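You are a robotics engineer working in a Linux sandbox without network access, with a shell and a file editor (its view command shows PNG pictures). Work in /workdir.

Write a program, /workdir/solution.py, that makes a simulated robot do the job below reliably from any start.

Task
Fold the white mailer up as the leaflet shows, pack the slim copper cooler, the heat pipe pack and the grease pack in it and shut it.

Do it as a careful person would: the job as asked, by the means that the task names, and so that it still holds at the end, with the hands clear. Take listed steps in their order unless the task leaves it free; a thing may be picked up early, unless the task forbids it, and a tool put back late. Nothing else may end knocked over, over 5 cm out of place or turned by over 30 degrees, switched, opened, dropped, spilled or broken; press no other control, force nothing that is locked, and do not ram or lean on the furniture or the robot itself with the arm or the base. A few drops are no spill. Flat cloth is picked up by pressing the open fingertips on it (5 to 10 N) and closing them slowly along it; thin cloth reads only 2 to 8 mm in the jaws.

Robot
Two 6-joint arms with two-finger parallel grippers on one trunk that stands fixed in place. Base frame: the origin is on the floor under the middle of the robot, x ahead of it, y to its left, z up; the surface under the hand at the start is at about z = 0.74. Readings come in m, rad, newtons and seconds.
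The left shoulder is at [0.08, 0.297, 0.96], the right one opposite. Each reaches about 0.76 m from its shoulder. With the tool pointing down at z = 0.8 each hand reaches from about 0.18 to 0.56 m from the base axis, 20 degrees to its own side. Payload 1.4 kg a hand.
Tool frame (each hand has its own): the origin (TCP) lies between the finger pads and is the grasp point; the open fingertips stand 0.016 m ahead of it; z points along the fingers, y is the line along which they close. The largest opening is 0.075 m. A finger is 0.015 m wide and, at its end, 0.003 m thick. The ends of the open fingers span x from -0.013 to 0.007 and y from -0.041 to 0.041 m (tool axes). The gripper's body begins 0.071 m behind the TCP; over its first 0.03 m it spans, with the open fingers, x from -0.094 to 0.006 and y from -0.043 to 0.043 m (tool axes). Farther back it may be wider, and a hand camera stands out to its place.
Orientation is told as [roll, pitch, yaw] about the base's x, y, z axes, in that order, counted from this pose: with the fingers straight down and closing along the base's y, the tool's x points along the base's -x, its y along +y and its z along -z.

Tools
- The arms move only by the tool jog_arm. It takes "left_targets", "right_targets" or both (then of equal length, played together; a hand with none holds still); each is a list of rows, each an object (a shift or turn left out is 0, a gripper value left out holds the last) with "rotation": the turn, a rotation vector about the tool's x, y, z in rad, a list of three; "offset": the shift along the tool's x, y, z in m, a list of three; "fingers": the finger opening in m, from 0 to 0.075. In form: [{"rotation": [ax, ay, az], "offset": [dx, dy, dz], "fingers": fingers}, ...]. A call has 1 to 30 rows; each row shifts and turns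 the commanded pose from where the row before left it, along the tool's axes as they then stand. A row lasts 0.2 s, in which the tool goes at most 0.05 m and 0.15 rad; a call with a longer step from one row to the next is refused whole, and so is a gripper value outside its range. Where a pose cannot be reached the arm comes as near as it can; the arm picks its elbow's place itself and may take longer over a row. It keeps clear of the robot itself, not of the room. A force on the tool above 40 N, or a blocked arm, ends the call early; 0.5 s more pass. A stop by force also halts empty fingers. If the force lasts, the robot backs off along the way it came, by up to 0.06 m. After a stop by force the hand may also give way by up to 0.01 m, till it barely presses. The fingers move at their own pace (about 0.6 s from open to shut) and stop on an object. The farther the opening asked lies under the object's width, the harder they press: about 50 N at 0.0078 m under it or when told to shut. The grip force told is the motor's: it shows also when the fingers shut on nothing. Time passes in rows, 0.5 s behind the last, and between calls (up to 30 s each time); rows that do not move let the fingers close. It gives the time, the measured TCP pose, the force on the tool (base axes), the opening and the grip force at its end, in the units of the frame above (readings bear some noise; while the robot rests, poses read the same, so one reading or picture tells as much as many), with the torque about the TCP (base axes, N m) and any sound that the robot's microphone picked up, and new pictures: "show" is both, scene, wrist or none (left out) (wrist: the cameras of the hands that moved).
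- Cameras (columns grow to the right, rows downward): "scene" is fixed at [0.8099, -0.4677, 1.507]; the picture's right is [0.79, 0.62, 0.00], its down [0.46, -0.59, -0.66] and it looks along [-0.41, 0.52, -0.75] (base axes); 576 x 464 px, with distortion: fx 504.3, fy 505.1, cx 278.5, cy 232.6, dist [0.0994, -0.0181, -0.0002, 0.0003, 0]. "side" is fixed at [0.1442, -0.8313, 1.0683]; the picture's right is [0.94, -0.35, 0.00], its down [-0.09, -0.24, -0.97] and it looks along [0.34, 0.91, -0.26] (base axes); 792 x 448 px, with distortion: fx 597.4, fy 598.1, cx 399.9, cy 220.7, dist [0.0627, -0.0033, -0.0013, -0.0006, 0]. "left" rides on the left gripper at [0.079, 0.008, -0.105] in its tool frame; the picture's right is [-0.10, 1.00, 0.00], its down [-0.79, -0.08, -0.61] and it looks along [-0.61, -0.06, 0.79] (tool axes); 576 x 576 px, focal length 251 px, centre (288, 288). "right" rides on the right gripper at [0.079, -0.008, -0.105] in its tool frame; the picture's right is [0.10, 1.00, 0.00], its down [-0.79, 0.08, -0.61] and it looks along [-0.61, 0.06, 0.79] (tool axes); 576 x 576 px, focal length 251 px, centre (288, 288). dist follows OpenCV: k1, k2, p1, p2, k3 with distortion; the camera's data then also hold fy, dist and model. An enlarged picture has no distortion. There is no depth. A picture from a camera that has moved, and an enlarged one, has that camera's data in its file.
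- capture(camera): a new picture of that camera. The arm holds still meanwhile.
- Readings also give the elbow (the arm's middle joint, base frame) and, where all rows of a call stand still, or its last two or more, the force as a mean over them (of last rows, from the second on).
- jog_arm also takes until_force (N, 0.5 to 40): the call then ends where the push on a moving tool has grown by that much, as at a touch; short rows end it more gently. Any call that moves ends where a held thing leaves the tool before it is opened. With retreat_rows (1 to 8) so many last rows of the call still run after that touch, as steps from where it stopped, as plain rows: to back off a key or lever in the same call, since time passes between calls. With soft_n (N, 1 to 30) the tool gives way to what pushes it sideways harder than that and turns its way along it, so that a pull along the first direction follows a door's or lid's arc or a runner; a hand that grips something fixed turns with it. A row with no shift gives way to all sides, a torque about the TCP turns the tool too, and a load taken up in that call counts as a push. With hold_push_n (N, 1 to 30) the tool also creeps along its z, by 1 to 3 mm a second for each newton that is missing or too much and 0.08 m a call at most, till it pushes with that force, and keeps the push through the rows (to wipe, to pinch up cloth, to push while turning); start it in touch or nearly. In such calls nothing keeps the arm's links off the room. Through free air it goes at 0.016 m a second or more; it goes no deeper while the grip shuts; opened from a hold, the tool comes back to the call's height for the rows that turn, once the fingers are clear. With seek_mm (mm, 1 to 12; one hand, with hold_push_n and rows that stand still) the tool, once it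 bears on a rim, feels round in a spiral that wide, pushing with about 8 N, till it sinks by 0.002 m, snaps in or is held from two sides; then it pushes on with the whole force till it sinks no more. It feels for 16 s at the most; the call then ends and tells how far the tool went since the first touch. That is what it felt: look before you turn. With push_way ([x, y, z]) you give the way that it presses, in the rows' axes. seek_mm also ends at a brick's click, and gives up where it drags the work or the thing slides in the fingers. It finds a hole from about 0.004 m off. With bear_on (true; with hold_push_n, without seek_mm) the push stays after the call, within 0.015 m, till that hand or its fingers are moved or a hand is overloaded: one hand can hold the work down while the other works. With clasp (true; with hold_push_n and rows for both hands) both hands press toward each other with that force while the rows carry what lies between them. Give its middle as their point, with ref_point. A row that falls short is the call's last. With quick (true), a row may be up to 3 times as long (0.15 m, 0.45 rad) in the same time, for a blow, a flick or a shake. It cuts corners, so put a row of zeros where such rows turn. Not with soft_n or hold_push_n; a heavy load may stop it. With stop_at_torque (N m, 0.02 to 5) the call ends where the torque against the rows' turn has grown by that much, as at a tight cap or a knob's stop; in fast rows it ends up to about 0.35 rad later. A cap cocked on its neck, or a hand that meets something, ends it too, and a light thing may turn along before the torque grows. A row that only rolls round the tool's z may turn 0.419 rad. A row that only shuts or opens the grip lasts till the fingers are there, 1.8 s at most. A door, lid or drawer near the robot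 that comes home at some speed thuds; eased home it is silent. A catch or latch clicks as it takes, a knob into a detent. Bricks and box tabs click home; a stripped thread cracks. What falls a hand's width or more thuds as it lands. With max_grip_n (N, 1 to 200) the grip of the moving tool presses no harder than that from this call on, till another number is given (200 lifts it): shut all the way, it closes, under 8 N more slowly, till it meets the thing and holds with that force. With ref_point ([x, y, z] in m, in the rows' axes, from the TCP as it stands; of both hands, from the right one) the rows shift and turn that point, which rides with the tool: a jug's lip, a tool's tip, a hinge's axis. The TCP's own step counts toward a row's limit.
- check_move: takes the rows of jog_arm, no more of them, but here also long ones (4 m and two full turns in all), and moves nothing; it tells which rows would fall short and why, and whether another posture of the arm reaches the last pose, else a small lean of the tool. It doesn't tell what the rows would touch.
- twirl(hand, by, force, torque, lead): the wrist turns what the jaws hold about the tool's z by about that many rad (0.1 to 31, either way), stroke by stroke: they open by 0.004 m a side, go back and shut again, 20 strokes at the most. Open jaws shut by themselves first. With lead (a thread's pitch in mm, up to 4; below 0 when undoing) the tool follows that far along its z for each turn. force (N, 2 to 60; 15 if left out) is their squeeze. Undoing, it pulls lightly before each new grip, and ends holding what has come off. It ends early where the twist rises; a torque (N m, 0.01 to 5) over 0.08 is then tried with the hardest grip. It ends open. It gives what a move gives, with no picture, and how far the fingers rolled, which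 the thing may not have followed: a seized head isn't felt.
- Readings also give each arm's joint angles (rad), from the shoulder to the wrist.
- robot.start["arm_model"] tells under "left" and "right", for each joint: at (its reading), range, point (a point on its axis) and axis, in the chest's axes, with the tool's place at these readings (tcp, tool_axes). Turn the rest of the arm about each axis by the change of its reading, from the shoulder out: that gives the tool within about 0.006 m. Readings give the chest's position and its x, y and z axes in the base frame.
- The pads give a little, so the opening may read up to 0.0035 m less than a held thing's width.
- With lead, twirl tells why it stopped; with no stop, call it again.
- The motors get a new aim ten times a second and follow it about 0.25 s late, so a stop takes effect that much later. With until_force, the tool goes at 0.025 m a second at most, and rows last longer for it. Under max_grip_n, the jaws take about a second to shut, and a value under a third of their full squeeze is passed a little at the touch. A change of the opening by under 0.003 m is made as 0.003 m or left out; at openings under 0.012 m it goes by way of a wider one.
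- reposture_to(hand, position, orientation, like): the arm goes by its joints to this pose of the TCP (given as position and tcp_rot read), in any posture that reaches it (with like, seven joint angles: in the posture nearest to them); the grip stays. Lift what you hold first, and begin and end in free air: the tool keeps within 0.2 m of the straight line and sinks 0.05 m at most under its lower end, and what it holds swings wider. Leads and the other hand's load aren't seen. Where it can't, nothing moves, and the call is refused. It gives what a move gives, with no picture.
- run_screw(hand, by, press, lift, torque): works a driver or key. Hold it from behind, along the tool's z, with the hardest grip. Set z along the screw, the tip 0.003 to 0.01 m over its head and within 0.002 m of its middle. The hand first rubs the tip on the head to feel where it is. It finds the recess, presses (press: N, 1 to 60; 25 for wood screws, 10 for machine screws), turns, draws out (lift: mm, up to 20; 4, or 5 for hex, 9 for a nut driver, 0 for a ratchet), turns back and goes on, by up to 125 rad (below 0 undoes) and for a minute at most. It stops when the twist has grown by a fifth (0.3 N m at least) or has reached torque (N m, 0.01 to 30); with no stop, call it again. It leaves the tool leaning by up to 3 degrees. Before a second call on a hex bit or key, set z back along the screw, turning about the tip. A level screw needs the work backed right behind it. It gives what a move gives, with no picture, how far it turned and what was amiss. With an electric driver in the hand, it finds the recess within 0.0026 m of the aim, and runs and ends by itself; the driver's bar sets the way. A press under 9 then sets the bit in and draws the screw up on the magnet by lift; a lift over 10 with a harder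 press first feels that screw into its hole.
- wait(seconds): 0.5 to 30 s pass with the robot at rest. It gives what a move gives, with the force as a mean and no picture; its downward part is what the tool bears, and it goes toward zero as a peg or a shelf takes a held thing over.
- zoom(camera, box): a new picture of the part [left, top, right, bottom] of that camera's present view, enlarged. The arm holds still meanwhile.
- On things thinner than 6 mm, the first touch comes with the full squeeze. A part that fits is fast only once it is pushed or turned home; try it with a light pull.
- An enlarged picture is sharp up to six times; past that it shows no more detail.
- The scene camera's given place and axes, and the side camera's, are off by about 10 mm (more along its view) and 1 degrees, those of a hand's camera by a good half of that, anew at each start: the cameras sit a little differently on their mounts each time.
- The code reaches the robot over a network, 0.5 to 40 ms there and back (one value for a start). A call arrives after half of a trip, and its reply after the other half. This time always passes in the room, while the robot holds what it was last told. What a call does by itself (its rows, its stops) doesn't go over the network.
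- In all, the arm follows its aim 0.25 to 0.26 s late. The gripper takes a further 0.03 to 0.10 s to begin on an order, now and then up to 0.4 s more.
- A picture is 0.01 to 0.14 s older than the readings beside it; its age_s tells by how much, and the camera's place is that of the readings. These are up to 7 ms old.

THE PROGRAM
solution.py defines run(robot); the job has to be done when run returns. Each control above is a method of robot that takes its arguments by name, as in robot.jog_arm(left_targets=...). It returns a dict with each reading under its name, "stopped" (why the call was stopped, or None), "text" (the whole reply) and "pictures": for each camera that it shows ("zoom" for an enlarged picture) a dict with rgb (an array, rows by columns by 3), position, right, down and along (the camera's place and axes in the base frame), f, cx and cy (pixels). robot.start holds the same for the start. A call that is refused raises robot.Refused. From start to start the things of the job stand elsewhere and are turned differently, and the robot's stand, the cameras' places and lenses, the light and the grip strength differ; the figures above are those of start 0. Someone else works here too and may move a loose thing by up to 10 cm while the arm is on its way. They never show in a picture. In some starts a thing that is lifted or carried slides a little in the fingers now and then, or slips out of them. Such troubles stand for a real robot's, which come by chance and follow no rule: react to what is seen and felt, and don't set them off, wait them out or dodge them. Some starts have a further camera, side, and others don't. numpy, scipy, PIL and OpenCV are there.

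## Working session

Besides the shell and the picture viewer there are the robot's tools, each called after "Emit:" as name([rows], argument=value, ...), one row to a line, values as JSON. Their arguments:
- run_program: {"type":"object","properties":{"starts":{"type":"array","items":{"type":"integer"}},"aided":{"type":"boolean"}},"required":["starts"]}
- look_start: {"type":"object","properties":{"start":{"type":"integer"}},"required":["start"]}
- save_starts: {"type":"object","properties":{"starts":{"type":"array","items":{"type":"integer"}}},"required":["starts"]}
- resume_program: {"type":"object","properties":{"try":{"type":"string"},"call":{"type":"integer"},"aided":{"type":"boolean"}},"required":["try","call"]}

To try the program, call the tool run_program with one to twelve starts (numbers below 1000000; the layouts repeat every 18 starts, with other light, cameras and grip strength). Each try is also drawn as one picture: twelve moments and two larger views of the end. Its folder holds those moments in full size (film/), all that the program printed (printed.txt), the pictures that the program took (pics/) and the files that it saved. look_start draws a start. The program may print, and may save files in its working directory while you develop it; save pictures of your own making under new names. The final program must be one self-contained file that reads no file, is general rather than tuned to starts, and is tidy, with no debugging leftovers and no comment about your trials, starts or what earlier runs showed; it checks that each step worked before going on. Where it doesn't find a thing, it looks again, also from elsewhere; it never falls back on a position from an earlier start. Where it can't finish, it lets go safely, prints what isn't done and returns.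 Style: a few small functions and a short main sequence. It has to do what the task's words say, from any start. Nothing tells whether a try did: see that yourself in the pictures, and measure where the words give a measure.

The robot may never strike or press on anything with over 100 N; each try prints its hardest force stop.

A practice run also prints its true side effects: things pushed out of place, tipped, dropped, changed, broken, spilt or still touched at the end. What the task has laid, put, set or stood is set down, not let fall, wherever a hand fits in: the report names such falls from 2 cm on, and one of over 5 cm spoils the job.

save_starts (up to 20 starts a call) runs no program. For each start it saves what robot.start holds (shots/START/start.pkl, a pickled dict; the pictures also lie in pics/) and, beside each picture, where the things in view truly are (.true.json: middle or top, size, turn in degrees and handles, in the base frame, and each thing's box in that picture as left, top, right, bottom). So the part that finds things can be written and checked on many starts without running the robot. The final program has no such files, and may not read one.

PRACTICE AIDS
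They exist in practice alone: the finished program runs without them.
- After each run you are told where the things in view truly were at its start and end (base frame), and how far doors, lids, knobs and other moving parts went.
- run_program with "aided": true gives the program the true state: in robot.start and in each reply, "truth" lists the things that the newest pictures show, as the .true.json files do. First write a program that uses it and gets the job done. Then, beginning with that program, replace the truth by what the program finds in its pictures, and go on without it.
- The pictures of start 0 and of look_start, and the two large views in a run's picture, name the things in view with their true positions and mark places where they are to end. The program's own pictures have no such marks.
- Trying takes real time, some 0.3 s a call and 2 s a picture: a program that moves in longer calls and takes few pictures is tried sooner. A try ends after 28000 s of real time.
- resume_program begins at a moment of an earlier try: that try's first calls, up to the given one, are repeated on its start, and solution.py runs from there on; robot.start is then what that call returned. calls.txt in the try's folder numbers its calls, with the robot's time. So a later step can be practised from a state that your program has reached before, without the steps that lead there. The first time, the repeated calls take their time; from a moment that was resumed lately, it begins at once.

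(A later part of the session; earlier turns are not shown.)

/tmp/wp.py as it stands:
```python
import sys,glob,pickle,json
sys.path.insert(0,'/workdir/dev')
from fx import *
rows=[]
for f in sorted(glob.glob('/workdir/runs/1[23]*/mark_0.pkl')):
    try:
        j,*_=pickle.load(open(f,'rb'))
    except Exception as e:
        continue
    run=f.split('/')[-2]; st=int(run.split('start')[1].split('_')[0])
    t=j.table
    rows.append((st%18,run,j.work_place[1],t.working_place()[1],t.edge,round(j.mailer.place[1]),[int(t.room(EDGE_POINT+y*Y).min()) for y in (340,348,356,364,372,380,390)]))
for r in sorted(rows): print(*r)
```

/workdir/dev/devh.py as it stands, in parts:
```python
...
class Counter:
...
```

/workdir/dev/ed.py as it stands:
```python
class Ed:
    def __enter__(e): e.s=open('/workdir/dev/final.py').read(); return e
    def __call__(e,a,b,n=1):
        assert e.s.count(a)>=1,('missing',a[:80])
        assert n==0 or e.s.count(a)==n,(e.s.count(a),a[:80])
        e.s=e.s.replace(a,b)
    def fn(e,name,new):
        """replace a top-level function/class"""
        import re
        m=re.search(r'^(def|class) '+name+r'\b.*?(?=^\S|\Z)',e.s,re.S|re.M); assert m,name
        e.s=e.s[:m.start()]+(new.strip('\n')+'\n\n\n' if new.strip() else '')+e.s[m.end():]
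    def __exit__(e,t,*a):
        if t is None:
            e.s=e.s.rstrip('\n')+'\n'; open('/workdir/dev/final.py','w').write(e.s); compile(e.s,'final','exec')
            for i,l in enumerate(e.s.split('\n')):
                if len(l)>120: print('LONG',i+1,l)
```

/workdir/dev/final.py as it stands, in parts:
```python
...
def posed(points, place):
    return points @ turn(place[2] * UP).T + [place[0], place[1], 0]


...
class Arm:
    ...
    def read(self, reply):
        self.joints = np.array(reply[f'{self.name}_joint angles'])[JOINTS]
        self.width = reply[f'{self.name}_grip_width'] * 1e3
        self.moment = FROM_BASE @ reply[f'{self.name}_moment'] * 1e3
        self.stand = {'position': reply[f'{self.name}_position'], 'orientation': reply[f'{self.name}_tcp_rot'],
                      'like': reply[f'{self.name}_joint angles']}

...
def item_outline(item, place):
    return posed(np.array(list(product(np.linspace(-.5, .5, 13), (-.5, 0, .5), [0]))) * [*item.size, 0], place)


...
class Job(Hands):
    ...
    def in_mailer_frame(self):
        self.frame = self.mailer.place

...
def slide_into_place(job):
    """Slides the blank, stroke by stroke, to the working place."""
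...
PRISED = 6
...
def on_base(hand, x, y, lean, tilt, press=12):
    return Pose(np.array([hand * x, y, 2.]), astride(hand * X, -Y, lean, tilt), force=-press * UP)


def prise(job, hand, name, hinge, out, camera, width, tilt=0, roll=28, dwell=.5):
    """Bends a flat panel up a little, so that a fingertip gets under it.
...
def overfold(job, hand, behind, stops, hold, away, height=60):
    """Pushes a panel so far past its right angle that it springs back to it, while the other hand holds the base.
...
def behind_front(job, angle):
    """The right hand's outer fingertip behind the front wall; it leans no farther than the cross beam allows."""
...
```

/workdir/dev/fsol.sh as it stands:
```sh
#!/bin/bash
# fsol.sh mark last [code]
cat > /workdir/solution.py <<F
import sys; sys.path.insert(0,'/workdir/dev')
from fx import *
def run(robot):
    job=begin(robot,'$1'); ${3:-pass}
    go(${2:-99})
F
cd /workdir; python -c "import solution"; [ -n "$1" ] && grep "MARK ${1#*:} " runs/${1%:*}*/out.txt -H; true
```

View /workdir/pics/m.png

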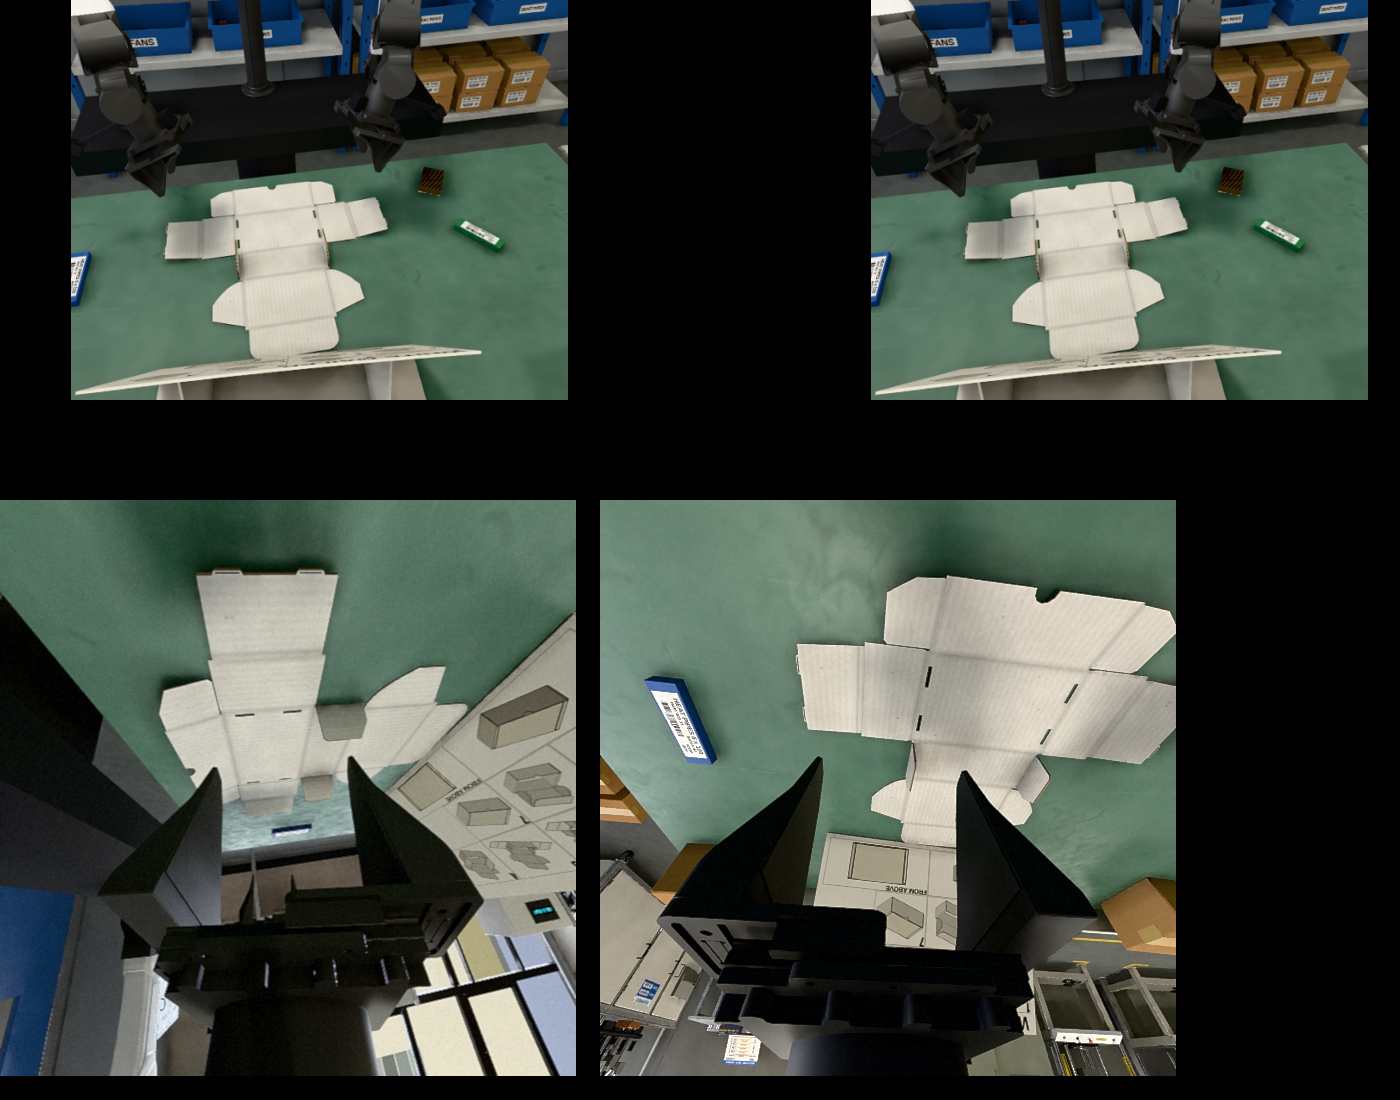

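```bash
cd /workdir/dev; cp final.py old/final_141.py; python - <<'E'
from ed import Ed
with Ed() as e:
    e("""def item_outline(item, place):
    return posed(np.array(list(product(np.linspace(-.5, .5, 13), (-.5, 0, .5), [0]))) * [*item.size, 0], place)

""","""def item_outline(item, place):
    return posed(np.array(list(product(np.linspace(-.5, .5, 13), (-.5, 0, .5), [0]))) * [*item.size, 0], place)


# With the blank nearer than this, a hand does not fit between its front edge and the robot's cross beam.
NEAREST = 356

""")
    e("return np.array([0., min(range(342, 402, 2), key=cost), 0])","return np.array([0., max(NEAREST, min(range(330, 402, 2), key=cost)), 0])")
    e("""        if job.mailer['front'] < PRISED:
            prise(job, 1, 'front', np.array([70, -56.5, 0]), -Y, X, 67.5, roll=30, dwell=4)
        else:
            stops = [0, 15, 24, 36, 50, 68, 90, 110, 128, 140, 150, 154]
            overfold(job, 1, partial(behind_front, job), stops, on_base(-1, 22, 22, 22, 3, 16), behind_front(job, 62))
            job.mailer['front'], job.mailer['front ear', 1], job.mailer['front ear', -1] = 88, -35, -35
""","""        if job.mailer['front'] >= PRISED:
            stops = [0, 15, 24, 36, 50, 68, 90, 110, 128, 140, 150, 154]
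            overfold(job, 1, partial(behind_front, job), stops, on_base(-1, 22, 22, 22, 3, 16), behind_front(job, 62))
            job.mailer['front'], job.mailer['front ear', 1], job.mailer['front ear', -1] = 88, -35, -35
        elif job.mailer.place[1] < NEAREST - 5:
            slide_into_place(job)
            job.in_mailer_frame()
        else:
            prise(job, 1, 'front', np.array([70, -56.5, 0]), -Y, X, 67.5, roll=30, dwell=4)
""")
E
python /tmp/wp.py | cut -d' ' -f1-6; ./fsol.sh "" 99
```

```text
3 125_start1011 400.0 400.0 324.0 406
3 138_start1029 400.0 400.0 324.0 405
9 125_start1017 364.0 364.0 180.0 367
10 125_start1018 364.0 364.0 272.0 368
10 138_start1036 364.0 364.0 276.0 371
11 125_start1019 350.0 356.0 176.0 348
11 138_start1037 346.0 356.0 176.0 346
12 125_start1020 364.0 364.0 280.0 365
12 138_start1038 364.0 364.0 280.0 370
13 125_start1021 364.0 364.0 268.0 367
13 138_start1039 364.0 364.0 268.0 368
14 125_start1022 364.0 364.0 220.0 370
14 138_start1040 364.0 364.0 220.0 369
15 125_start1023 364.0 364.0 212.0 366
15 138_start1041 364.0 364.0 212.0 367
16 125_start1024 364.0 364.0 212.0 367
16 138_start1042 364.0 364.0 212.0 365
17 125_start1025 364.0 364.0 164.0 364
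17 138_start1043 364.0 364.0 164.0 370
```

Emit:
run_program(starts=[1037,1073,1091], aided=true)

```text
start 1037: the program ran to its end; ended at 1247 s after 1255 calls; force stops 0; side effects: none; picture: runs/142_start1037/film.png
truly, at the start (base frame, m): white mailer middle [0.394, 0.074, 0.741], turned 95.0 degrees; slim copper cooler middle [0.273, 0.38, 0.748], turned -28.0 degrees; white mailer inside top [0.39, 0.074, 0.743], turned 95.0 degrees; heat pipe pack middle [0.391, -0.262, 0.748], turned 59.0 degrees; grease pack middle [0.455, 0.414, 0.748], turned 38.0 degrees; white mailer left back ear middle [0.315, -0.048, 0.741], turned to 0.0 degrees (shut 90.0, open 0.0); white mailer left lid wing middle [0.224, -0.048, 0.741], turned to 0.0 degrees (shut 90.0, open 0.0); white mailer back wall middle [0.303, 0.066, 0.741], turned to -0.0 degrees (shut 90.0, open 0.0); white mailer lid middle [0.215, 0.059, 0.741], turned to -0.0 degrees (shut 90.0, open 0.0); white mailer left outer wall middle [0.405, -0.053, 0.741], turned to -0.0 degrees (shut 90.0, open 0.0); white mailer right inner wall middle [0.376, 0.275, 0.741], turned to 0.0 degrees (shut 90.0, open 0.0); white mailer right back ear middle [0.295, 0.181, 0.741], turned to 0.0 degrees (shut 90.0, open 0.0); white mailer right wall top middle [0.38, 0.239, 0.741], turned to 0.0 degrees (shut 90.0, open 0.0); white mailer left wall top middle [0.408, -0.09, 0.741], turned to 0.0 degrees (shut 90.0, open 0.0); white mailer tuck flap middle [0.13, 0.052, 0.741], turned to -0.0 degrees (shut 90.0, open 0.0); white mailer right outer wall middle [0.383, 0.201, 0.741], turned to -0.0 degrees (shut 90.0, open 0.0)
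truly, at the end (base frame, m): white mailer middle [0.361, -0.003, 0.741], turned -91.0 degrees; slim copper cooler middle [0.356, -0.002, 0.751], turned -93.0 degrees; white mailer inside top [0.365, -0.003, 0.743], turned -91.0 degrees; heat pipe pack middle [0.347, -0.007, 0.767], turned 90.0 degrees; grease pack middle [0.348, 0.001, 0.783], turned -91.0 degrees; white mailer left wall top middle [0.362, 0.087, 0.809], turned to 93.1 degrees (shut 90.0, open 0.0); white mailer right wall top middle [0.359, -0.094, 0.809], turned to 93.1 degrees (shut 90.0, open 0.0); white mailer left front ear middle [0.33, 0.087, 0.774], turned to 89.5 degrees (shut 90.0, open 0.0); white mailer left lid wing middle [0.363, 0.077, 0.782], turned to 93.6 degrees (shut 90.0, open 0.0); white mailer right lid wing middle [0.361, -0.084, 0.782], turned to 93.6 degrees (shut 90.0, open 0.0); white mailer right front ear middle [0.327, -0.093, 0.774], turned to 89.5 degrees (shut 90.0, open 0.0); white mailer left outer wall middle [0.362, 0.09, 0.776], turned to 89.6 degrees (shut 90.0, open 0.0); white mailer right outer wall middle [0.359, -0.097, 0.776], turned to 89.6 degrees (shut 90.0, open 0.0); white mailer left inner wall middle [0.362, 0.083, 0.776], turned to 86.3 degrees (shut 90.0, open 0.0); white mailer right inner wall middle [0.359, -0.09, 0.776], turned to 86.3 degrees (shut 90.0, open 0.0); white mailer lid middle [0.361, -0.003, 0.807], turned to 91.5 degrees (shut 90.0, open 0.0)
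truly, parts that move: white mailer left back ear turns from 90 (shut) to 0 (open) degrees: 0 at the start, 0 to 159 on the way, 89.5 at the end; white mailer left lid wing turns from 90 (shut) to 0 (open) degrees: 0 at the start, -0.9 to 156.4 on the way, 93.6 at the end; white mailer back wall turns from 90 (shut) to 0 (open) degrees: -0 at the start, -0 to 90.9 on the way, 90.9 at the end; white mailer lid turns from 90 (shut) to 0 (open) degrees: -0 at the start, -71.1 to 91.5 on the way, 91.5 at the end; white mailer left outer wall turns from 90 (shut) to 0 (open) degrees: -0 at the start, -0.1 to 90.4 on the way, 89.6 at the end; white mailer right inner wall turns from 90 (shut) to 0 (open) degrees: 0 at the start, 0 to 111.1 on the way, 86.3 at the end; white mailer right back ear turns from 90 (shut) to 0 (open) degrees: 0 at the start, 0 to 157 on the way, 89.5 at the end; white mailer right wall top turns from 90 (shut) to 0 (open) degrees: 0 at the start, -0.1 to 99.5 on the way, 93.1 at the end

start 1073: the program ran to its end; ended at 1358 s after 1333 calls; force stops 0; side effects: none; picture: runs/142_start1073/film.png
truly, at the start (base frame, m): white mailer middle [0.394, 0.074, 0.741], turned 95.0 degrees; slim copper cooler middle [0.273, 0.38, 0.748], turned -28.0 degrees; white mailer inside top [0.39, 0.074, 0.743], turned 95.0 degrees; heat pipe pack middle [0.391, -0.262, 0.748], turned 59.0 degrees; grease pack middle [0.455, 0.414, 0.748], turned 38.0 degrees; white mailer right inner wall middle [0.377, 0.275, 0.741], turned to 0.0 degrees (shut 90.0, open 0.0); white mailer right wall top middle [0.38, 0.238, 0.741], turned to 0.0 degrees (shut 90.0, open 0.0); white mailer right outer wall middle [0.383, 0.201, 0.741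], turned to -0.0 degrees (shut 90.0, open 0.0); white mailer right back ear middle [0.295, 0.181, 0.741], turned to 0.0 degrees (shut 90.0, open 0.0); white mailer left lid wing middle [0.224, -0.048, 0.741], turned to 0.0 degrees (shut 90.0, open 0.0); white mailer left back ear middle [0.315, -0.048, 0.741], turned to 0.0 degrees (shut 90.0, open 0.0); white mailer back wall middle [0.303, 0.066, 0.741], turned to -0.0 degrees (shut 90.0, open 0.0); white mailer lid middle [0.215, 0.059, 0.741], turned to -0.0 degrees (shut 90.0, open 0.0); white mailer right front ear middle [0.473, 0.196, 0.741], turned to -0.0 degrees (shut 90.0, open 0.0); white mailer right lid wing middle [0.206, 0.166, 0.741], turned to 0.0 degrees (shut 90.0, open 0.0); white mailer tuck flap middle [0.13, 0.051, 0.741], turned to -0.0 degrees (shut 90.0, open 0.0)
truly, at the end (base frame, m): white mailer middle [0.357, 0.002, 0.741], turned -91.0 degrees; slim copper cooler middle [0.355, 0.005, 0.751], turned -92.0 degrees; white mailer inside top [0.361, 0.002, 0.743], turned -91.0 degrees; heat pipe pack middle [0.348, 0.001, 0.767], turned 89.0 degrees; grease pack middle [0.346, 0.007, 0.783], turned -92.0 degrees; white mailer left wall top middle [0.359, 0.092, 0.809], turned to 92.8 degrees (shut 90.0, open 0.0); white mailer right wall top middle [0.355, -0.088, 0.809], turned to 93.4 degrees (shut 90.0, open 0.0); white mailer left lid wing middle [0.36, 0.082, 0.782], turned to 94.0 degrees (shut 90.0, open 0.0); white mailer left front ear middle [0.327, 0.093, 0.774], turned to 89.5 degrees (shut 90.0, open 0.0); white mailer right lid wing middle [0.357, -0.078, 0.782], turned to 93.5 degrees (shut 90.0, open 0.0); white mailer right front ear middle [0.323, -0.087, 0.774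], turned to 89.5 degrees (shut 90.0, open 0.0); white mailer left outer wall middle [0.359, 0.096, 0.776], turned to 89.6 degrees (shut 90.0, open 0.0); white mailer right outer wall middle [0.355, -0.091, 0.776], turned to 89.6 degrees (shut 90.0, open 0.0); white mailer left inner wall middle [0.359, 0.088, 0.776], turned to 86.6 degrees (shut 90.0, open 0.0); white mailer right inner wall middle [0.355, -0.084, 0.776], turned to 86.0 degrees (shut 90.0, open 0.0); white mailer lid middle [0.357, 0.002, 0.807], turned to 91.5 degrees (shut 90.0, open 0.0)
truly, parts that move: white mailer right inner wall turns from 90 (shut) to 0 (open) degrees: 0 at the start, 0 to 110.4 on the way, 86 at the end; white mailer right wall top turns from 90 (shut) to 0 (open) degrees: 0 at the start, -0.1 to 99.5 on the way, 93.4 at the end; white mailer right outer wall turns from 90 (shut) to 0 (open) degrees: -0 at the start, -0.1 to 90.4 on the way, 89.6 at the end; white mailer right back ear turns from 90 (shut) to 0 (open) degrees: 0 at the start, 0 to 159.5 on the way, 89.5 at the end; white mailer left lid wing turns from 90 (shut) to 0 (open) degrees: 0 at the start, -0.3 to 157.1 on the way, 94 at the end; white mailer left back ear turns from 90 (shut) to 0 (open) degrees: 0 at the start, 0 to 159.1 on the way, 89.5 at the end; white mailer back wall turns from 90 (shut) to 0 (open) degrees: -0 at the start, -0 to 91.1 on the way, 90.9 at the end; white mailer lid turns from 90 (shut) to 0 (open) degrees: -0 at the start, -71.4 to 91.5 on the way, 91.5 at the end

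start 1091: the program ran to its end; ended at 1253 s after 1245 calls; force stops 0; side effects: none; picture: runs/142_start1091/film.png
truly, at the start (base frame, m): white mailer middle [0.394, 0.074, 0.741], turned 95.0 degrees; slim copper cooler middle [0.273, 0.38, 0.748], turned -28.0 degrees; white mailer inside top [0.39, 0.074, 0.743], turned 95.0 degrees; heat pipe pack middle [0.391, -0.262, 0.748], turned 59.0 degrees; grease pack middle [0.455, 0.414, 0.748], turned 38.0 degrees; white mailer left lid wing middle [0.224, -0.048, 0.741], turned to 0.0 degrees (shut 90.0, open 0.0); white mailer left back ear middle [0.315, -0.048, 0.741], turned to 0.0 degrees (shut 90.0, open 0.0); white mailer right back ear middle [0.295, 0.181, 0.741], turned to 0.0 degrees (shut 90.0, open 0.0); white mailer right inner wall middle [0.377, 0.275, 0.741], turned to 0.0 degrees (shut 90.0, open 0.0); white mailer right wall top middle [0.38, 0.238, 0.741], turned to 0.0 degrees (shut 90.0, open 0.0); white mailer right outer wall middle [0.383, 0.201, 0.741], turned to -0.0 degrees (shut 90.0, open 0.0); white mailer back wall middle [0.303, 0.066, 0.741], turned to -0.0 degrees (shut 90.0, open 0.0); white mailer lid middle [0.215, 0.059, 0.741], turned to -0.0 degrees (shut 90.0, open 0.0); white mailer right lid wing middle [0.206, 0.166, 0.741], turned to 0.0 degrees (shut 90.0, open 0.0); white mailer left outer wall middle [0.405, -0.053, 0.741], turned to -0.0 degrees (shut 90.0, open 0.0); white mailer left wall top middle [0.408, -0.09, 0.741], turned to 0.0 degrees (shut 90.0, open 0.0)
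truly, at the end (base frame, m): white mailer middle [0.348, -0.009, 0.741], turned -101.0 degrees; slim copper cooler middle [0.344, -0.009, 0.751], turned -100.0 degrees; white mailer inside top [0.352, -0.01, 0.743], turned -101.0 degrees; heat pipe pack middle [0.337, -0.011, 0.767], turned 81.0 degrees; grease pack middle [0.337, -0.006, 0.783], turned -100.0 degrees; white mailer right wall top middle [0.331, -0.098, 0.809], turned to 93.6 degrees (shut 90.0, open 0.0); white mailer left wall top middle [0.364, 0.079, 0.809], turned to 93.5 degrees (shut 90.0, open 0.0); white mailer right lid wing middle [0.335, -0.089, 0.782], turned to 92.9 degrees (shut 90.0, open 0.0); white mailer right outer wall middle [0.331, -0.101, 0.776], turned to 89.6 degrees (shut 90.0, open 0.0); white mailer left front ear middle [0.333, 0.085, 0.774], turned to 89.5 degrees (shut 90.0, open 0.0); white mailer right inner wall middle [0.332, -0.094, 0.776], turned to 85.8 degrees (shut 90.0, open 0.0); white mailer left lid wing middle [0.364, 0.069, 0.782], turned to 94.5 degrees (shut 90.0, open 0.0); white mailer right front ear middle [0.3, -0.092, 0.774], turned to 89.5 degrees (shut 90.0, open 0.0); white mailer left outer wall middle [0.365, 0.083, 0.776], turned to 89.6 degrees (shut 90.0, open 0.0); white mailer left inner wall middle [0.364, 0.076, 0.776], turned to 85.9 degrees (shut 90.0, open 0.0); white mailer right back ear middle [0.362, -0.104, 0.774], turned to 89.5 degrees (shut 90.0, open 0.0)
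truly, parts that move: white mailer left lid wing turns from 90 (shut) to 0 (open) degrees: 0 at the start, -0.5 to 157.8 on the way, 94.5 at the end; white mailer left back ear turns from 90 (shut) to 0 (open) degrees: 0 at the start, 0 to 157.6 on the way, 89.5 at the end; white mailer right back ear turns from 90 (shut) to 0 (open) degrees: 0 at the start, 0 to 156.7 on the way, 89.5 at the end; white mailer right inner wall turns from 90 (shut) to 0 (open) degrees: 0 at the start, 0 to 110.5 on the way, 85.8 at the end; white mailer right wall top turns from 90 (shut) to 0 (open) degrees: 0 at the start, -0.1 to 99.4 on the way, 93.6 at the end; white mailer right outer wall turns from 90 (shut) to 0 (open) degrees: -0 at the start, -0.1 to 90.4 on the way, 89.6 at the end; white mailer back wall turns from 90 (shut) to 0 (open) degrees: -0 at the start, -0 to 90.9 on the way, 90.9 at the end; white mailer lid turns from 90 (shut) to 0 (open) degrees: -0 at the start, -69.5 to 91.5 on the way, 91.5 at the end
```

```bash
cd /workdir/dev; python su.py 142 | cut -c1-240; python -m pyflakes final.py 2>&1 | head; awk 'length>120' final.py | head
```

```text
142_start1037 t 1247 cmin 61 tint 5608 1973 1063 {'Fl': '57', 'w+': '94', 'w-': '94', 'L': '-41'}
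  strokes 8 finds 7 t 284 at [ 0.7 353.2 -2. ] err [-4.3 3.2 0. ] c=92 edge 176.0
  STOP stopped in row 5 (right hand): the held thing left the tool <fold_side:1542 work_at:1231 attempt:1151 action:1535 roll:1515> [-1.4, -0.4, 1.7] [0.8, -0.6, 1.9]
  STOP stopped in row 5 (left hand): the held thing left the tool <fold_side:1542 work_at:1231 attempt:1151 action:1535 roll:1515> [-0.8, 1.2, 0.2] [-1.5, -0.7, 2.5]
  n28  off [('L', '92', '84')]
  DONE
  last n28 t=1247 inspect at [0.5 364.4 -0.8] err [-2.5 3.4 0.2] L=92/84 c=145
142_start1073 t 1358 cmin 46 tint 8385 1827 1790 {'Fl': '58', 'w+': '94', 'w-': '94', 'L': '-41'}
  strokes 10 finds 8 t 340 at [ -0.2 353.3 -2.1] err [-4.2 3.3 -0.1] c=90 edge 176.0
  STOP stopped in row 5 (left hand): the held thing left the tool <fold_side:1542 work_at:1231 attempt:1151 action:1535 roll:1515> [-0.1, 0.2, 1.4] [-1.2, -1.2, 2.1]
    find grease v1 s=0.80 [-418.5 459. 127.] err [-4.5 4. -1.]
    find grease v8 s=0.66 [-416.5 460. 128.5] err [-4.5 3. 0.5]
    find grease v1 s=0.80 [-418. 461. 128.5] err [-6. 4. 0.5]
    n29 t=1288 inspect at [-5.9 359.9 -0.8] err [-3.9 3.9 0.2] c=72
  n30  off [('L', '92', '84')]
  DONE
  last n30 t=1358 inspect at [-5. 361.3 -1.] err [-3. 4.3 -0.] L=92/84 c=132
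142_start1091 t 1253 cmin 56 tint 4898 1691 978 {'Fl': '56', 'w+': '93', 'w-': '95', 'L': '-40'}
  strokes 8 finds 7 t 287 at [ 0.4 352.8 -1.7] err [-3.6 2.8 0.3] c=98 edge 176.0
  STOP stopped in row 5 (right hand): the held thing left the tool <fold_side:1542 work_at:1231 attempt:1151 action:1535 roll:1515> [0.0, -0.1, 2.1] [-0.7, -0.3, 1.0]
  STOP stopped in row 5 (left hand): the held thing left the tool <fold_side:1542 work_at:1231 attempt:1151 action:1535 roll:1515> [-0.4, -0.6, 2.0] [-1.0, -0.2, 2.1]
  DONE
  last n28 t=1253 inspect at [6.8 352. -10.4] err [-2.2 4. 0.6] L=92/89 c=146
python3.13: No module named pyflakes
```

```bash
cd /workdir/dev; python - <<'E'
import ast,re,collections
src=open('final.py').read(); tree=ast.parse(src)
used=collections.Counter()
for n in ast.walk(tree):
    if isinstance(n,ast.Name) and isinstance(n.ctx,ast.Load): used[n.id]+=1
    if isinstance(n,ast.Attribute) and isinstance(n.ctx,ast.Load): used[n.attr]+=1
defs=[]
for n in ast.walk(tree):
    if isinstance(n,(ast.FunctionDef,ast.ClassDef)): defs.append(n.name)
    if isinstance(n,ast.Name) and isinstance(n.ctx,ast.Store): defs.append(n.id)
    if isinstance(n,ast.Attribute) and isinstance(n.ctx,ast.Store): defs.append(n.attr)
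    if isinstance(n,ast.alias): defs.append(n.asname or n.name)
print('unused:',sorted({d for d in defs if not used[d]}))
for f in ast.walk(tree):
    if isinstance(f,ast.FunctionDef):
        loads={n.id for n in ast.walk(f) if isinstance(n,ast.Name) and isinstance(n.ctx,ast.Load)}
        st={n.id for n in ast.walk(f) if isinstance(n,ast.Name) and isinstance(n.ctx,ast.Store)}|{a.arg for a in f.args.args}
        un=st-loads-{'_','self'}
        if un: print(f.name,un)
print([ (f.name,f.end_lineno-f.lineno) for f in ast.walk(tree) if isinstance(f,ast.FunctionDef) and f.end_lineno-f.lineno>28])
print(re.findall(r'.*(?:open\(|truth|trial|start \d|print\().*',src))
E
cp final.py ../solution.py; cp final.py old/final_143.py; cd ..; python -c "import solution; print('ok')"; cmp solution.py dev/final.py
```

```text
unused: ['_', '__getitem__', '__setitem__', 'run']
[('prise', 33)]
['            print(f\'Gave up: {trouble}. Not done: {", ".join(name for name, *_ in STEPS[number:])}.\')']
ok
```

Emit:
run_program(starts=[1054,1055,1056,1057,1058,1059,1060,1061,1062,1063])

```text
start 1054: the program ran to its end; ended at 1161 s after 1165 calls; force stops 0; side effects: none; picture: runs/143_start1054/film.png
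truly, at the start (base frame, m): white mailer middle [0.441, 0.051, 0.741], turned -139.0 degrees; slim copper cooler middle [0.525, 0.319, 0.748], turned 169.0 degrees; white mailer inside top [0.443, 0.048, 0.743], turned -139.0 degrees; heat pipe pack middle [0.5, -0.34, 0.748], turned -53.0 degrees; grease pack middle [0.369, 0.236, 0.748], turned 60.0 degrees; white mailer right wall top middle [0.317, -0.058, 0.741], turned to -0.0 degrees (shut 90.0, open 0.0); white mailer right inner wall middle [0.289, -0.082, 0.741], turned to 0.0 degrees (shut 90.0, open 0.0); white mailer right outer wall middle [0.345, -0.033, 0.741], turned to -0.0 degrees (shut 90.0, open 0.0); white mailer right back ear middle [0.413, -0.092, 0.741], turned to 0.0 degrees (shut 90.0, open 0.0); white mailer right front ear middle [0.295, 0.042, 0.741], turned to -0.0 degrees (shut 90.0, open 0.0); white mailer right lid wing middle [0.479, -0.155, 0.741], turned to 0.0 degrees (shut 90.0, open 0.0); white mailer back wall middle [0.5, -0.017, 0.741], turned to -0.0 degrees (shut 90.0, open 0.0); white mailer front wall middle [0.381, 0.119, 0.741], turned to 0.0 degrees (shut 90.0, open 0.0); white mailer left front ear middle [0.468, 0.194, 0.741], turned to -0.0 degrees (shut 90.0, open 0.0); white mailer lid middle [0.559, -0.084, 0.741], turned to -0.0 degrees (shut 90.0, open 0.0); white mailer left outer wall middle [0.536, 0.135, 0.741], turned to -0.0 degrees (shut 90.0, open 0.0)
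truly, at the end (base frame, m): white mailer middle [0.356, 0.001, 0.741], turned -93.0 degrees; slim copper cooler middle [0.352, -0.001, 0.751], turned 85.0 degrees; white mailer inside top [0.36, 0.001, 0.743], turned -93.0 degrees; heat pipe pack middle [0.346, 0.002, 0.767], turned 87.0 degrees; grease pack middle [0.345, -0.002, 0.783], turned 87.0 degrees; white mailer right wall top middle [0.351, -0.089, 0.809], turned to 93.1 degrees (shut 90.0, open 0.0); white mailer left wall top middle [0.362, 0.091, 0.809], turned to 93.2 degrees (shut 90.0, open 0.0); white mailer right lid wing middle [0.354, -0.08, 0.782], turned to 92.8 degrees (shut 90.0, open 0.0); white mailer right front ear middle [0.32, -0.087, 0.774], turned to 89.5 degrees (shut 90.0, open 0.0); white mailer right outer wall middle [0.351, -0.092, 0.776], turned to 89.6 degrees (shut 90.0, open 0.0); white mailer left lid wing middle [0.363, 0.081, 0.782], turned to 94.5 degrees (shut 90.0, open 0.0); white mailer left front ear middle [0.33, 0.093, 0.774], turned to 89.5 degrees (shut 90.0, open 0.0); white mailer right inner wall middle [0.352, -0.085, 0.776], turned to 86.3 degrees (shut 90.0, open 0.0); white mailer left outer wall middle [0.362, 0.094, 0.776], turned to 89.6 degrees (shut 90.0, open 0.0); white mailer left inner wall middle [0.361, 0.087, 0.776], turned to 86.2 degrees (shut 90.0, open 0.0); white mailer right back ear middle [0.382, -0.091, 0.774], turned to 89.5 degrees (shut 90.0, open 0.0)
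truly, parts that move: white mailer right wall top turns from 90 (shut) to 0 (open) degrees: -0 at the start, -0.1 to 99.3 on the way, 93.1 at the end; white mailer right inner wall turns from 90 (shut) to 0 (open) degrees: 0 at the start, 0 to 110.8 on the way, 86.3 at the end; white mailer right outer wall turns from 90 (shut) to 0 (open) degrees: -0 at the start, -0.1 to 90.4 on the way, 89.6 at the end; white mailer right back ear turns from 90 (shut) to 0 (open) degrees: 0 at the start, 0 to 157.3 on the way, 89.5 at the end; white mailer right front ear turns from 90 (shut) to 0 (open) degrees: -0 at the start, -68.2 to 150.6 on the way, 89.5 at the end; white mailer right lid wing turns from 90 (shut) to 0 (open) degrees: 0 at the start, -0.5 to 155.2 on the way, 92.8 at the end; white mailer back wall turns from 90 (shut) to 0 (open) degrees: -0 at the start, -0 to 91.1 on the way, 90.9 at the end; white mailer front wall turns from 90 (shut) to 0 (open) degrees: 0 at the start, 0 to 158.1 on the way, 89.4 at the end

start 1055: the program ran to its end; ended at 1338 s after 1325 calls; force stops 0; side effects: none; picture: runs/143_start1055/film.png
truly, at the start (base frame, m): white mailer middle [0.394, 0.074, 0.741], turned 95.0 degrees; slim copper cooler middle [0.273, 0.38, 0.748], turned -28.0 degrees; white mailer inside top [0.39, 0.074, 0.743], turned 95.0 degrees; heat pipe pack middle [0.391, -0.262, 0.748], turned 59.0 degrees; grease pack middle [0.455, 0.414, 0.748], turned 38.0 degrees; white mailer right inner wall middle [0.377, 0.275, 0.741], turned to 0.0 degrees (shut 90.0, open 0.0); white mailer right wall top middle [0.38, 0.238, 0.741], turned to 0.0 degrees (shut 90.0, open 0.0); white mailer right outer wall middle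 [0.383, 0.201, 0.741], turned to -0.0 degrees (shut 90.0, open 0.0); white mailer right back ear middle [0.295, 0.181, 0.741], turned to 0.0 degrees (shut 90.0, open 0.0); white mailer right front ear middle [0.473, 0.196, 0.741], turned to -0.0 degrees (shut 90.0, open 0.0); white mailer left lid wing middle [0.224, -0.048, 0.741], turned to 0.0 degrees (shut 90.0, open 0.0); white mailer left back ear middle [0.315, -0.048, 0.741], turned to 0.0 degrees (shut 90.0, open 0.0); white mailer back wall middle [0.303, 0.066, 0.741], turned to -0.0 degrees (shut 90.0, open 0.0); white mailer lid middle [0.215, 0.059, 0.741], turned to -0.0 degrees (shut 90.0, open 0.0); white mailer left outer wall middle [0.405, -0.053, 0.741], turned to -0.0 degrees (shut 90.0, open 0.0); white mailer right lid wing middle [0.206, 0.166, 0.741], turned to 0.0 degrees (shut 90.0, open 0.0)
truly, at the end (base frame, m): white mailer middle [0.345, -0.007, 0.741], turned -97.0 degrees; slim copper cooler middle [0.341, -0.003, 0.751], turned -97.0 degrees; white mailer inside top [0.349, -0.007, 0.743], turned -97.0 degrees; heat pipe pack middle [0.336, -0.007, 0.767], turned 83.0 degrees; grease pack middle [0.334, -0.001, 0.783], turned -97.0 degrees; white mailer right wall top middle [0.334, -0.096, 0.809], turned to 93.0 degrees (shut 90.0, open 0.0); white mailer left wall top middle [0.356, 0.083, 0.809], turned to 93.2 degrees (shut 90.0, open 0.0); white mailer right lid wing middle [0.337, -0.087, 0.782], turned to 93.1 degrees (shut 90.0, open 0.0); white mailer right outer wall middle [0.333, -0.099, 0.776], turned to 89.6 degrees (shut 90.0, open 0.0); white mailer left lid wing middle [0.356, 0.073, 0.782], turned to 94.2 degrees (shut 90.0, open 0.0); white mailer right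 inner wall middle [0.334, -0.092, 0.776], turned to 86.3 degrees (shut 90.0, open 0.0); white mailer left front ear middle [0.324, 0.087, 0.774], turned to 89.5 degrees (shut 90.0, open 0.0); white mailer right front ear middle [0.302, -0.092, 0.774], turned to 89.5 degrees (shut 90.0, open 0.0); white mailer left outer wall middle [0.356, 0.086, 0.776], turned to 89.6 degrees (shut 90.0, open 0.0); white mailer left inner wall middle [0.355, 0.079, 0.776], turned to 86.2 degrees (shut 90.0, open 0.0); white mailer right back ear middle [0.364, -0.1, 0.774], turned to 89.5 degrees (shut 90.0, open 0.0)
truly, parts that move: white mailer right inner wall turns from 90 (shut) to 0 (open) degrees: 0 at the start, 0 to 110.7 on the way, 86.3 at the end; white mailer right wall top turns from 90 (shut) to 0 (open) degrees: 0 at the start, -0.1 to 98.7 on the way, 93 at the end; white mailer right outer wall turns from 90 (shut) to 0 (open) degrees: -0 at the start, -0 to 90.4 on the way, 89.6 at the end; white mailer right back ear turns from 90 (shut) to 0 (open) degrees: 0 at the start, 0 to 160.3 on the way, 89.5 at the end; white mailer right front ear turns from 90 (shut) to 0 (open) degrees: -0 at the start, -68.7 to 150 on the way, 89.5 at the end; white mailer left lid wing turns from 90 (shut) to 0 (open) degrees: 0 at the start, -1.5 to 157.4 on the way, 94.2 at the end; white mailer left back ear turns from 90 (shut) to 0 (open) degrees: 0 at the start, 0 to 159.1 on the way, 89.5 at the end; white mailer back wall turns from 90 (shut) to 0 (open) degrees: -0 at the start, -0.1 to 90.9 on the way, 90.9 at the end

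start 1056: the program ran to its end; ended at 1182 s after 1154 calls; force stops 0; side effects: none; picture: runs/143_start1056/film.png
truly, at the start (base frame, m): white mailer middle [0.473, -0.092, 0.741], turned 5.0 degrees; slim copper cooler middle [0.35, 0.232, 0.748], turned 120.0 degrees; white mailer inside top [0.473, -0.088, 0.743], turned 5.0 degrees; heat pipe pack middle [0.487, -0.336, 0.748], turned 19.0 degrees; grease pack middle [0.586, 0.291, 0.748], turned -166.0 degrees; white mailer left wall top middle [0.309, -0.106, 0.741], turned to -0.0 degrees (shut 90.0, open 0.0); white mailer left inner wall middle [0.272, -0.109, 0.741], turned to -0.0 degrees (shut 90.0, open 0.0); white mailer left outer wall middle [0.346, -0.103, 0.741], turned to -0.0 degrees (shut 90.0, open 0.0); white mailer left front ear middle [0.366, -0.19, 0.741], turned to -0.0 degrees (shut 90.0, open 0.0); white mailer left back ear middle [0.351, -0.013, 0.741], turned to 0.0 degrees (shut 90.0, open 0.0); white mailer front wall middle [0.48, -0.182, 0.741], turned to 0.0 degrees (shut 90.0, open 0.0); white mailer back wall middle [0.466, -0.002, 0.741], turned to -0.0 degrees (shut 90.0, open 0.0); white mailer left lid wing middle [0.352, 0.078, 0.741], turned to 0.0 degrees (shut 90.0, open 0.0); white mailer lid middle [0.459, 0.087, 0.741], turned to -0.0 degrees (shut 90.0, open 0.0); white mailer right front ear middle [0.595, -0.172, 0.741], turned to -0.0 degrees (shut 90.0, open 0.0); white mailer right outer wall middle [0.6, -0.082, 0.741], turned to -0.0 degrees (shut 90.0, open 0.0)
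truly, at the end (base frame, m): white mailer middle [0.359, -0.007, 0.741], turned -91.0 degrees; slim copper cooler middle [0.355, -0.007, 0.751], turned 89.0 degrees; white mailer inside top [0.363, -0.007, 0.743], turned -91.0 degrees; heat pipe pack middle [0.349, -0.006, 0.767], turned 89.0 degrees; grease pack middle [0.346, -0.001, 0.783], turned 89.0 degrees; white mailer left wall top middle [0.36, 0.083, 0.809], turned to 93.1 degrees (shut 90.0, open 0.0); white mailer right wall top middle [0.357, -0.097, 0.809], turned to 93.0 degrees (shut 90.0, open 0.0); white mailer left front ear middle [0.329, 0.084, 0.774], turned to 89.5 degrees (shut 90.0, open 0.0); white mailer left lid wing middle [0.362, 0.073, 0.782], turned to 93.6 degrees (shut 90.0, open 0.0); white mailer left outer wall middle [0.36, 0.087, 0.776], turned to 89.6 degrees (shut 90.0, open 0.0); white mailer right lid wing middle [0.359, -0.087, 0.782], turned to 93.6 degrees (shut 90.0, open 0.0); white mailer right front ear middle [0.325, -0.096, 0.774], turned to 89.5 degrees (shut 90.0, open 0.0); white mailer left inner wall middle [0.36, 0.079, 0.776], turned to 86.3 degrees (shut 90.0, open 0.0); white mailer right outer wall middle [0.357, -0.1, 0.776], turned to 89.6 degrees (shut 90.0, open 0.0); white mailer right inner wall middle [0.357, -0.093, 0.776], turned to 86.4 degrees (shut 90.0, open 0.0); white mailer lid middle [0.359, -0.007, 0.807], turned to 91.5 degrees (shut 90.0, open 0.0)
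truly, parts that move: white mailer left wall top turns from 90 (shut) to 0 (open) degrees: -0 at the start, -0.1 to 98.4 on the way, 93.1 at the end; white mailer left inner wall turns from 90 (shut) to 0 (open) degrees: -0 at the start, -0 to 110.5 on the way, 86.3 at the end; white mailer left outer wall turns from 90 (shut) to 0 (open) degrees: -0 at the start, -0.1 to 90.4 on the way, 89.6 at the end; white mailer left front ear turns from 90 (shut) to 0 (open) degrees: -0 at the start, -69.8 to 150.7 on the way, 89.5 at the end; white mailer left back ear turns from 90 (shut) to 0 (open) degrees: 0 at the start, 0 to 157.2 on the way, 89.5 at the end; white mailer front wall turns from 90 (shut) to 0 (open) degrees: 0 at the start, 0 to 158.6 on the way, 89.4 at the end; white mailer back wall turns from 90 (shut) to 0 (open) degrees: -0 at the start, -0 to 90.9 on the way, 90.9 at the end; white mailer left lid wing turns from 90 (shut) to 0 (open) degrees: 0 at the start, -0.8 to 156.4 on the way, 93.6 at the end

start 1057: the program ran to its end; ended at 1238 s after 1203 calls; force stops 0; side effects: none; picture: runs/143_start1057/film.png
truly, at the start (base frame, m): white mailer middle [0.37, -0.059, 0.741], turned -86.0 degrees; slim copper cooler middle [0.502, 0.341, 0.748], turned -69.0 degrees; white mailer inside top [0.374, -0.059, 0.743], turned -86.0 degrees; heat pipe pack middle [0.608, -0.358, 0.748], turned -146.0 degrees; grease pack middle [0.648, 0.148, 0.748], turned -78.0 degrees; white mailer right outer wall middle [0.378, -0.186, 0.741], turned to -0.0 degrees (shut 90.0, open 0.0); white mailer right wall top middle [0.381, -0.224, 0.741], turned to 0.0 degrees (shut 90.0, open 0.0); white mailer right front ear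 middle [0.289, -0.18, 0.741], turned to -0.0 degrees (shut 90.0, open 0.0); white mailer right inner wall middle [0.383, -0.26, 0.741], turned to 0.0 degrees (shut 90.0, open 0.0); white mailer right back ear middle [0.467, -0.168, 0.741], turned to 0.0 degrees (shut 90.0, open 0.0); white mailer front wall middle [0.28, -0.065, 0.741], turned to -0.0 degrees (shut 90.0, open 0.0); white mailer back wall middle [0.461, -0.053, 0.741], turned to -0.0 degrees (shut 90.0, open 0.0); white mailer right lid wing middle [0.556, -0.155, 0.741], turned to 0.0 degrees (shut 90.0, open 0.0); white mailer lid middle [0.549, -0.048, 0.741], turned to -0.0 degrees (shut 90.0, open 0.0); white mailer left front ear middle [0.274, 0.05, 0.741], turned to -0.0 degrees (shut 90.0, open 0.0); white mailer left outer wall middle [0.362, 0.068, 0.741], turned to -0.0 degrees (shut 90.0, open 0.0)
truly, at the end (base frame, m): white mailer middle [0.366, -0.006, 0.741], turned -94.0 degrees; slim copper cooler middle [0.364, -0.005, 0.751], turned 86.0 degrees; white mailer inside top [0.37, -0.006, 0.743], turned -94.0 degrees; heat pipe pack middle [0.352, -0.013, 0.767], turned -92.0 degrees; grease pack middle [0.359, -0.004, 0.783], turned -93.0 degrees; white mailer right wall top middle [0.36, -0.096, 0.809], turned to 93.1 degrees (shut 90.0, open 0.0); white mailer left wall top middle [0.372, 0.084, 0.809], turned to 93.1 degrees (shut 90.0, open 0.0); white mailer right lid wing middle [0.362, -0.086, 0.782], turned to 94.7 degrees (shut 90.0, open 0.0); white mailer right front ear middle [0.328, -0.094, 0.774], turned to 89.5 degrees (shut 90.0, open 0.0); white mailer right outer wall middle [0.359, -0.099, 0.776], turned to 89.6 degrees (shut 90.0, open 0.0); white mailer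 left front ear middle [0.341, 0.086, 0.774], turned to 89.5 degrees (shut 90.0, open 0.0); white mailer left lid wing middle [0.373, 0.074, 0.782], turned to 93.9 degrees (shut 90.0, open 0.0); white mailer right inner wall middle [0.36, -0.092, 0.776], turned to 86.3 degrees (shut 90.0, open 0.0); white mailer left outer wall middle [0.372, 0.087, 0.776], turned to 89.6 degrees (shut 90.0, open 0.0); white mailer left inner wall middle [0.372, 0.08, 0.776], turned to 86.3 degrees (shut 90.0, open 0.0); white mailer right back ear middle [0.39, -0.098, 0.774], turned to 89.5 degrees (shut 90.0, open 0.0)
truly, parts that move: white mailer right outer wall turns from 90 (shut) to 0 (open) degrees: -0 at the start, -0.1 to 90.4 on the way, 89.6 at the end; white mailer right wall top turns from 90 (shut) to 0 (open) degrees: 0 at the start, -0.1 to 98.9 on the way, 93.1 at the end; white mailer right front ear turns from 90 (shut) to 0 (open) degrees: -0 at the start, -70 to 150.3 on the way, 89.5 at the end; white mailer right inner wall turns from 90 (shut) to 0 (open) degrees: 0 at the start, 0 to 104.1 on the way, 86.3 at the end; white mailer right back ear turns from 90 (shut) to 0 (open) degrees: 0 at the start, 0 to 156.9 on the way, 89.5 at the end; white mailer front wall turns from 90 (shut) to 0 (open) degrees: -0 at the start, -0 to 158.7 on the way, 89.4 at the end; white mailer back wall turns from 90 (shut) to 0 (open) degrees: -0 at the start, -0.2 to 91.1 on the way, 90.9 at the end; white mailer right lid wing turns from 90 (shut) to 0 (open) degrees: 0 at the start, 0 to 158.1 on the way, 94.7 at the end

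start 1058: the program ran to its end; ended at 1169 s after 1185 calls; force stops 0; side effects: none; picture: runs/143_start1058/film.png
truly, at the start (base frame, m): white mailer middle [0.329, 0.082, 0.741], turned -99.0 degrees; slim copper cooler middle [0.627, 0.226, 0.748], turned 80.0 degrees; white mailer inside top [0.333, 0.082, 0.743], turned -99.0 degrees; heat pipe pack middle [0.615, -0.246, 0.748], turned 95.0 degrees; grease pack middle [0.481, 0.334, 0.748], turned -166.0 degrees; white mailer right wall top middle [0.304, -0.08, 0.741], turned to 0.0 degrees (shut 90.0, open 0.0); white mailer right outer wall middle [0.309, -0.044, 0.741], turned to -0.0 degrees (shut 90.0, open 0.0); white mailer right inner wall middle [0.298, -0.117, 0.741], turned to 0.0 degrees (shut 90.0, open 0.0); white mailer right back ear middle [0.399, -0.045, 0.741], turned to 0.0 degrees (shut 90.0, open 0.0); white mailer right front ear middle [0.223, -0.017, 0.741], turned to -0.0 degrees (shut 90.0, open 0.0); white mailer left front ear middle [0.259, 0.21, 0.741], turned to -0.0 degrees (shut 90.0, open 0.0); white mailer left outer wall middle [0.349, 0.208, 0.741], turned to -0.0 degrees (shut 90.0, open 0.0); white mailer front wall middle [0.24, 0.096, 0.741], turned to 0.0 degrees (shut 90.0, open 0.0); white mailer left wall top middle [0.355, 0.245, 0.741], turned to 0.0 degrees (shut 90.0, open 0.0); white mailer right lid wing middle [0.49, -0.051, 0.741], turned to 0.0 degrees (shut 90.0, open 0.0); white mailer back wall middle [0.419, 0.068, 0.741], turned to -0.0 degrees (shut 90.0, open 0.0)
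truly, at the end (base frame, m): white mailer middle [0.369, -0.005, 0.741], turned -91.0 degrees; slim copper cooler middle [0.362, -0.005, 0.751], turned -91.0 degrees; white mailer inside top [0.373, -0.005, 0.743], turned -91.0 degrees; heat pipe pack middle [0.359, -0.006, 0.767], turned 90.0 degrees; grease pack middle [0.355, -0.004, 0.783], turned 89.0 degrees; white mailer right wall top middle [0.368, -0.095, 0.809], turned to 93.1 degrees (shut 90.0, open 0.0); white mailer left wall top middle [0.37, 0.085, 0.809], turned to 92.8 degrees (shut 90.0, open 0.0); white mailer right lid wing middle [0.369, -0.086, 0.782], turned to 93.0 degrees (shut 90.0, open 0.0); white mailer right front ear middle [0.336, -0.095, 0.774], turned to 89.5 degrees (shut 90.0, open 0.0); white mailer left front ear middle [0.338, 0.085, 0.774], turned to 89.5 degrees (shut 90.0, open 0.0); white mailer left lid wing middle [0.371, 0.075, 0.782], turned to 94.2 degrees (shut 90.0, open 0.0); white mailer right outer wall middle [0.368, -0.099, 0.776], turned to 89.6 degrees (shut 90.0, open 0.0); white mailer right inner wall middle [0.368, -0.092, 0.776], turned to 86.3 degrees (shut 90.0, open 0.0); white mailer left outer wall middle [0.37, 0.088, 0.776], turned to 89.6 degrees (shut 90.0, open 0.0); white mailer left inner wall middle [0.37, 0.081, 0.776], turned to 86.6 degrees (shut 90.0, open 0.0); white mailer lid middle [0.369, -0.005, 0.807], turned to 91.5 degrees (shut 90.0, open 0.0)
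truly, parts that move: white mailer right wall top turns from 90 (shut) to 0 (open) degrees: 0 at the start, 0 to 99.5 on the way, 93.1 at the end; white mailer right outer wall turns from 90 (shut) to 0 (open) degrees: -0 at the start, -0.1 to 90.4 on the way, 89.6 at the end; white mailer right inner wall turns from 90 (shut) to 0 (open) degrees: 0 at the start, 0 to 111 on the way, 86.3 at the end; white mailer right back ear turns from 90 (shut) to 0 (open) degrees: 0 at the start, 0 to 160.8 on the way, 89.5 at the end; white mailer right front ear turns from 90 (shut) to 0 (open) degrees: -0 at the start, -70 to 149.8 on the way, 89.5 at the end; white mailer left front ear turns from 90 (shut) to 0 (open) degrees: -0 at the start, -70 to 147.8 on the way, 89.5 at the end; white mailer left outer wall turns from 90 (shut) to 0 (open) degrees: -0 at the start, -0.1 to 90.4 on the way, 89.6 at the end; white mailer front wall turns from 90 (shut) to 0 (open) degrees: 0 at the start, 0 to 158.7 on the way, 89.4 at the end

start 1059: the program ran to its end; ended at 1197 s after 1179 calls; force stops 0; side effects: none; picture: runs/143_start1059/film.png
truly, at the start (base frame, m): white mailer middle [0.406, -0.028, 0.741], turned -108.0 degrees; slim copper cooler middle [0.375, 0.226, 0.748], turned -90.0 degrees; white mailer inside top [0.41, -0.029, 0.743], turned -108.0 degrees; heat pipe pack middle [0.506, -0.347, 0.748], turned -95.0 degrees; grease pack middle [0.544, 0.212, 0.748], turned -64.0 degrees; white mailer right front ear middle [0.286, -0.11, 0.741], turned to -0.0 degrees (shut 90.0, open 0.0); white mailer right outer wall middle [0.367, -0.149, 0.741], turned to -0.0 degrees (shut 90.0, open 0.0); white mailer right wall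 top middle [0.355, -0.185, 0.741], turned to 0.0 degrees (shut 90.0, open 0.0); white mailer right inner wall middle [0.344, -0.22, 0.741], turned to 0.0 degrees (shut 90.0, open 0.0); white mailer left front ear middle [0.357, 0.109, 0.741], turned to -0.0 degrees (shut 90.0, open 0.0); white mailer front wall middle [0.321, 0.0, 0.741], turned to 0.0 degrees (shut 90.0, open 0.0); white mailer right back ear middle [0.456, -0.165, 0.741], turned to 0.0 degrees (shut 90.0, open 0.0); white mailer left outer wall middle [0.446, 0.093, 0.741], turned to -0.0 degrees (shut 90.0, open 0.0); white mailer left wall top middle [0.457, 0.129, 0.741], turned to 0.0 degrees (shut 90.0, open 0.0); white mailer left inner wall middle [0.469, 0.164, 0.741], turned to 0.0 degrees (shut 90.0, open 0.0); white mailer back wall middle [0.493, -0.056, 0.741], turned to -0.0 degrees (shut 90.0, open 0.0)
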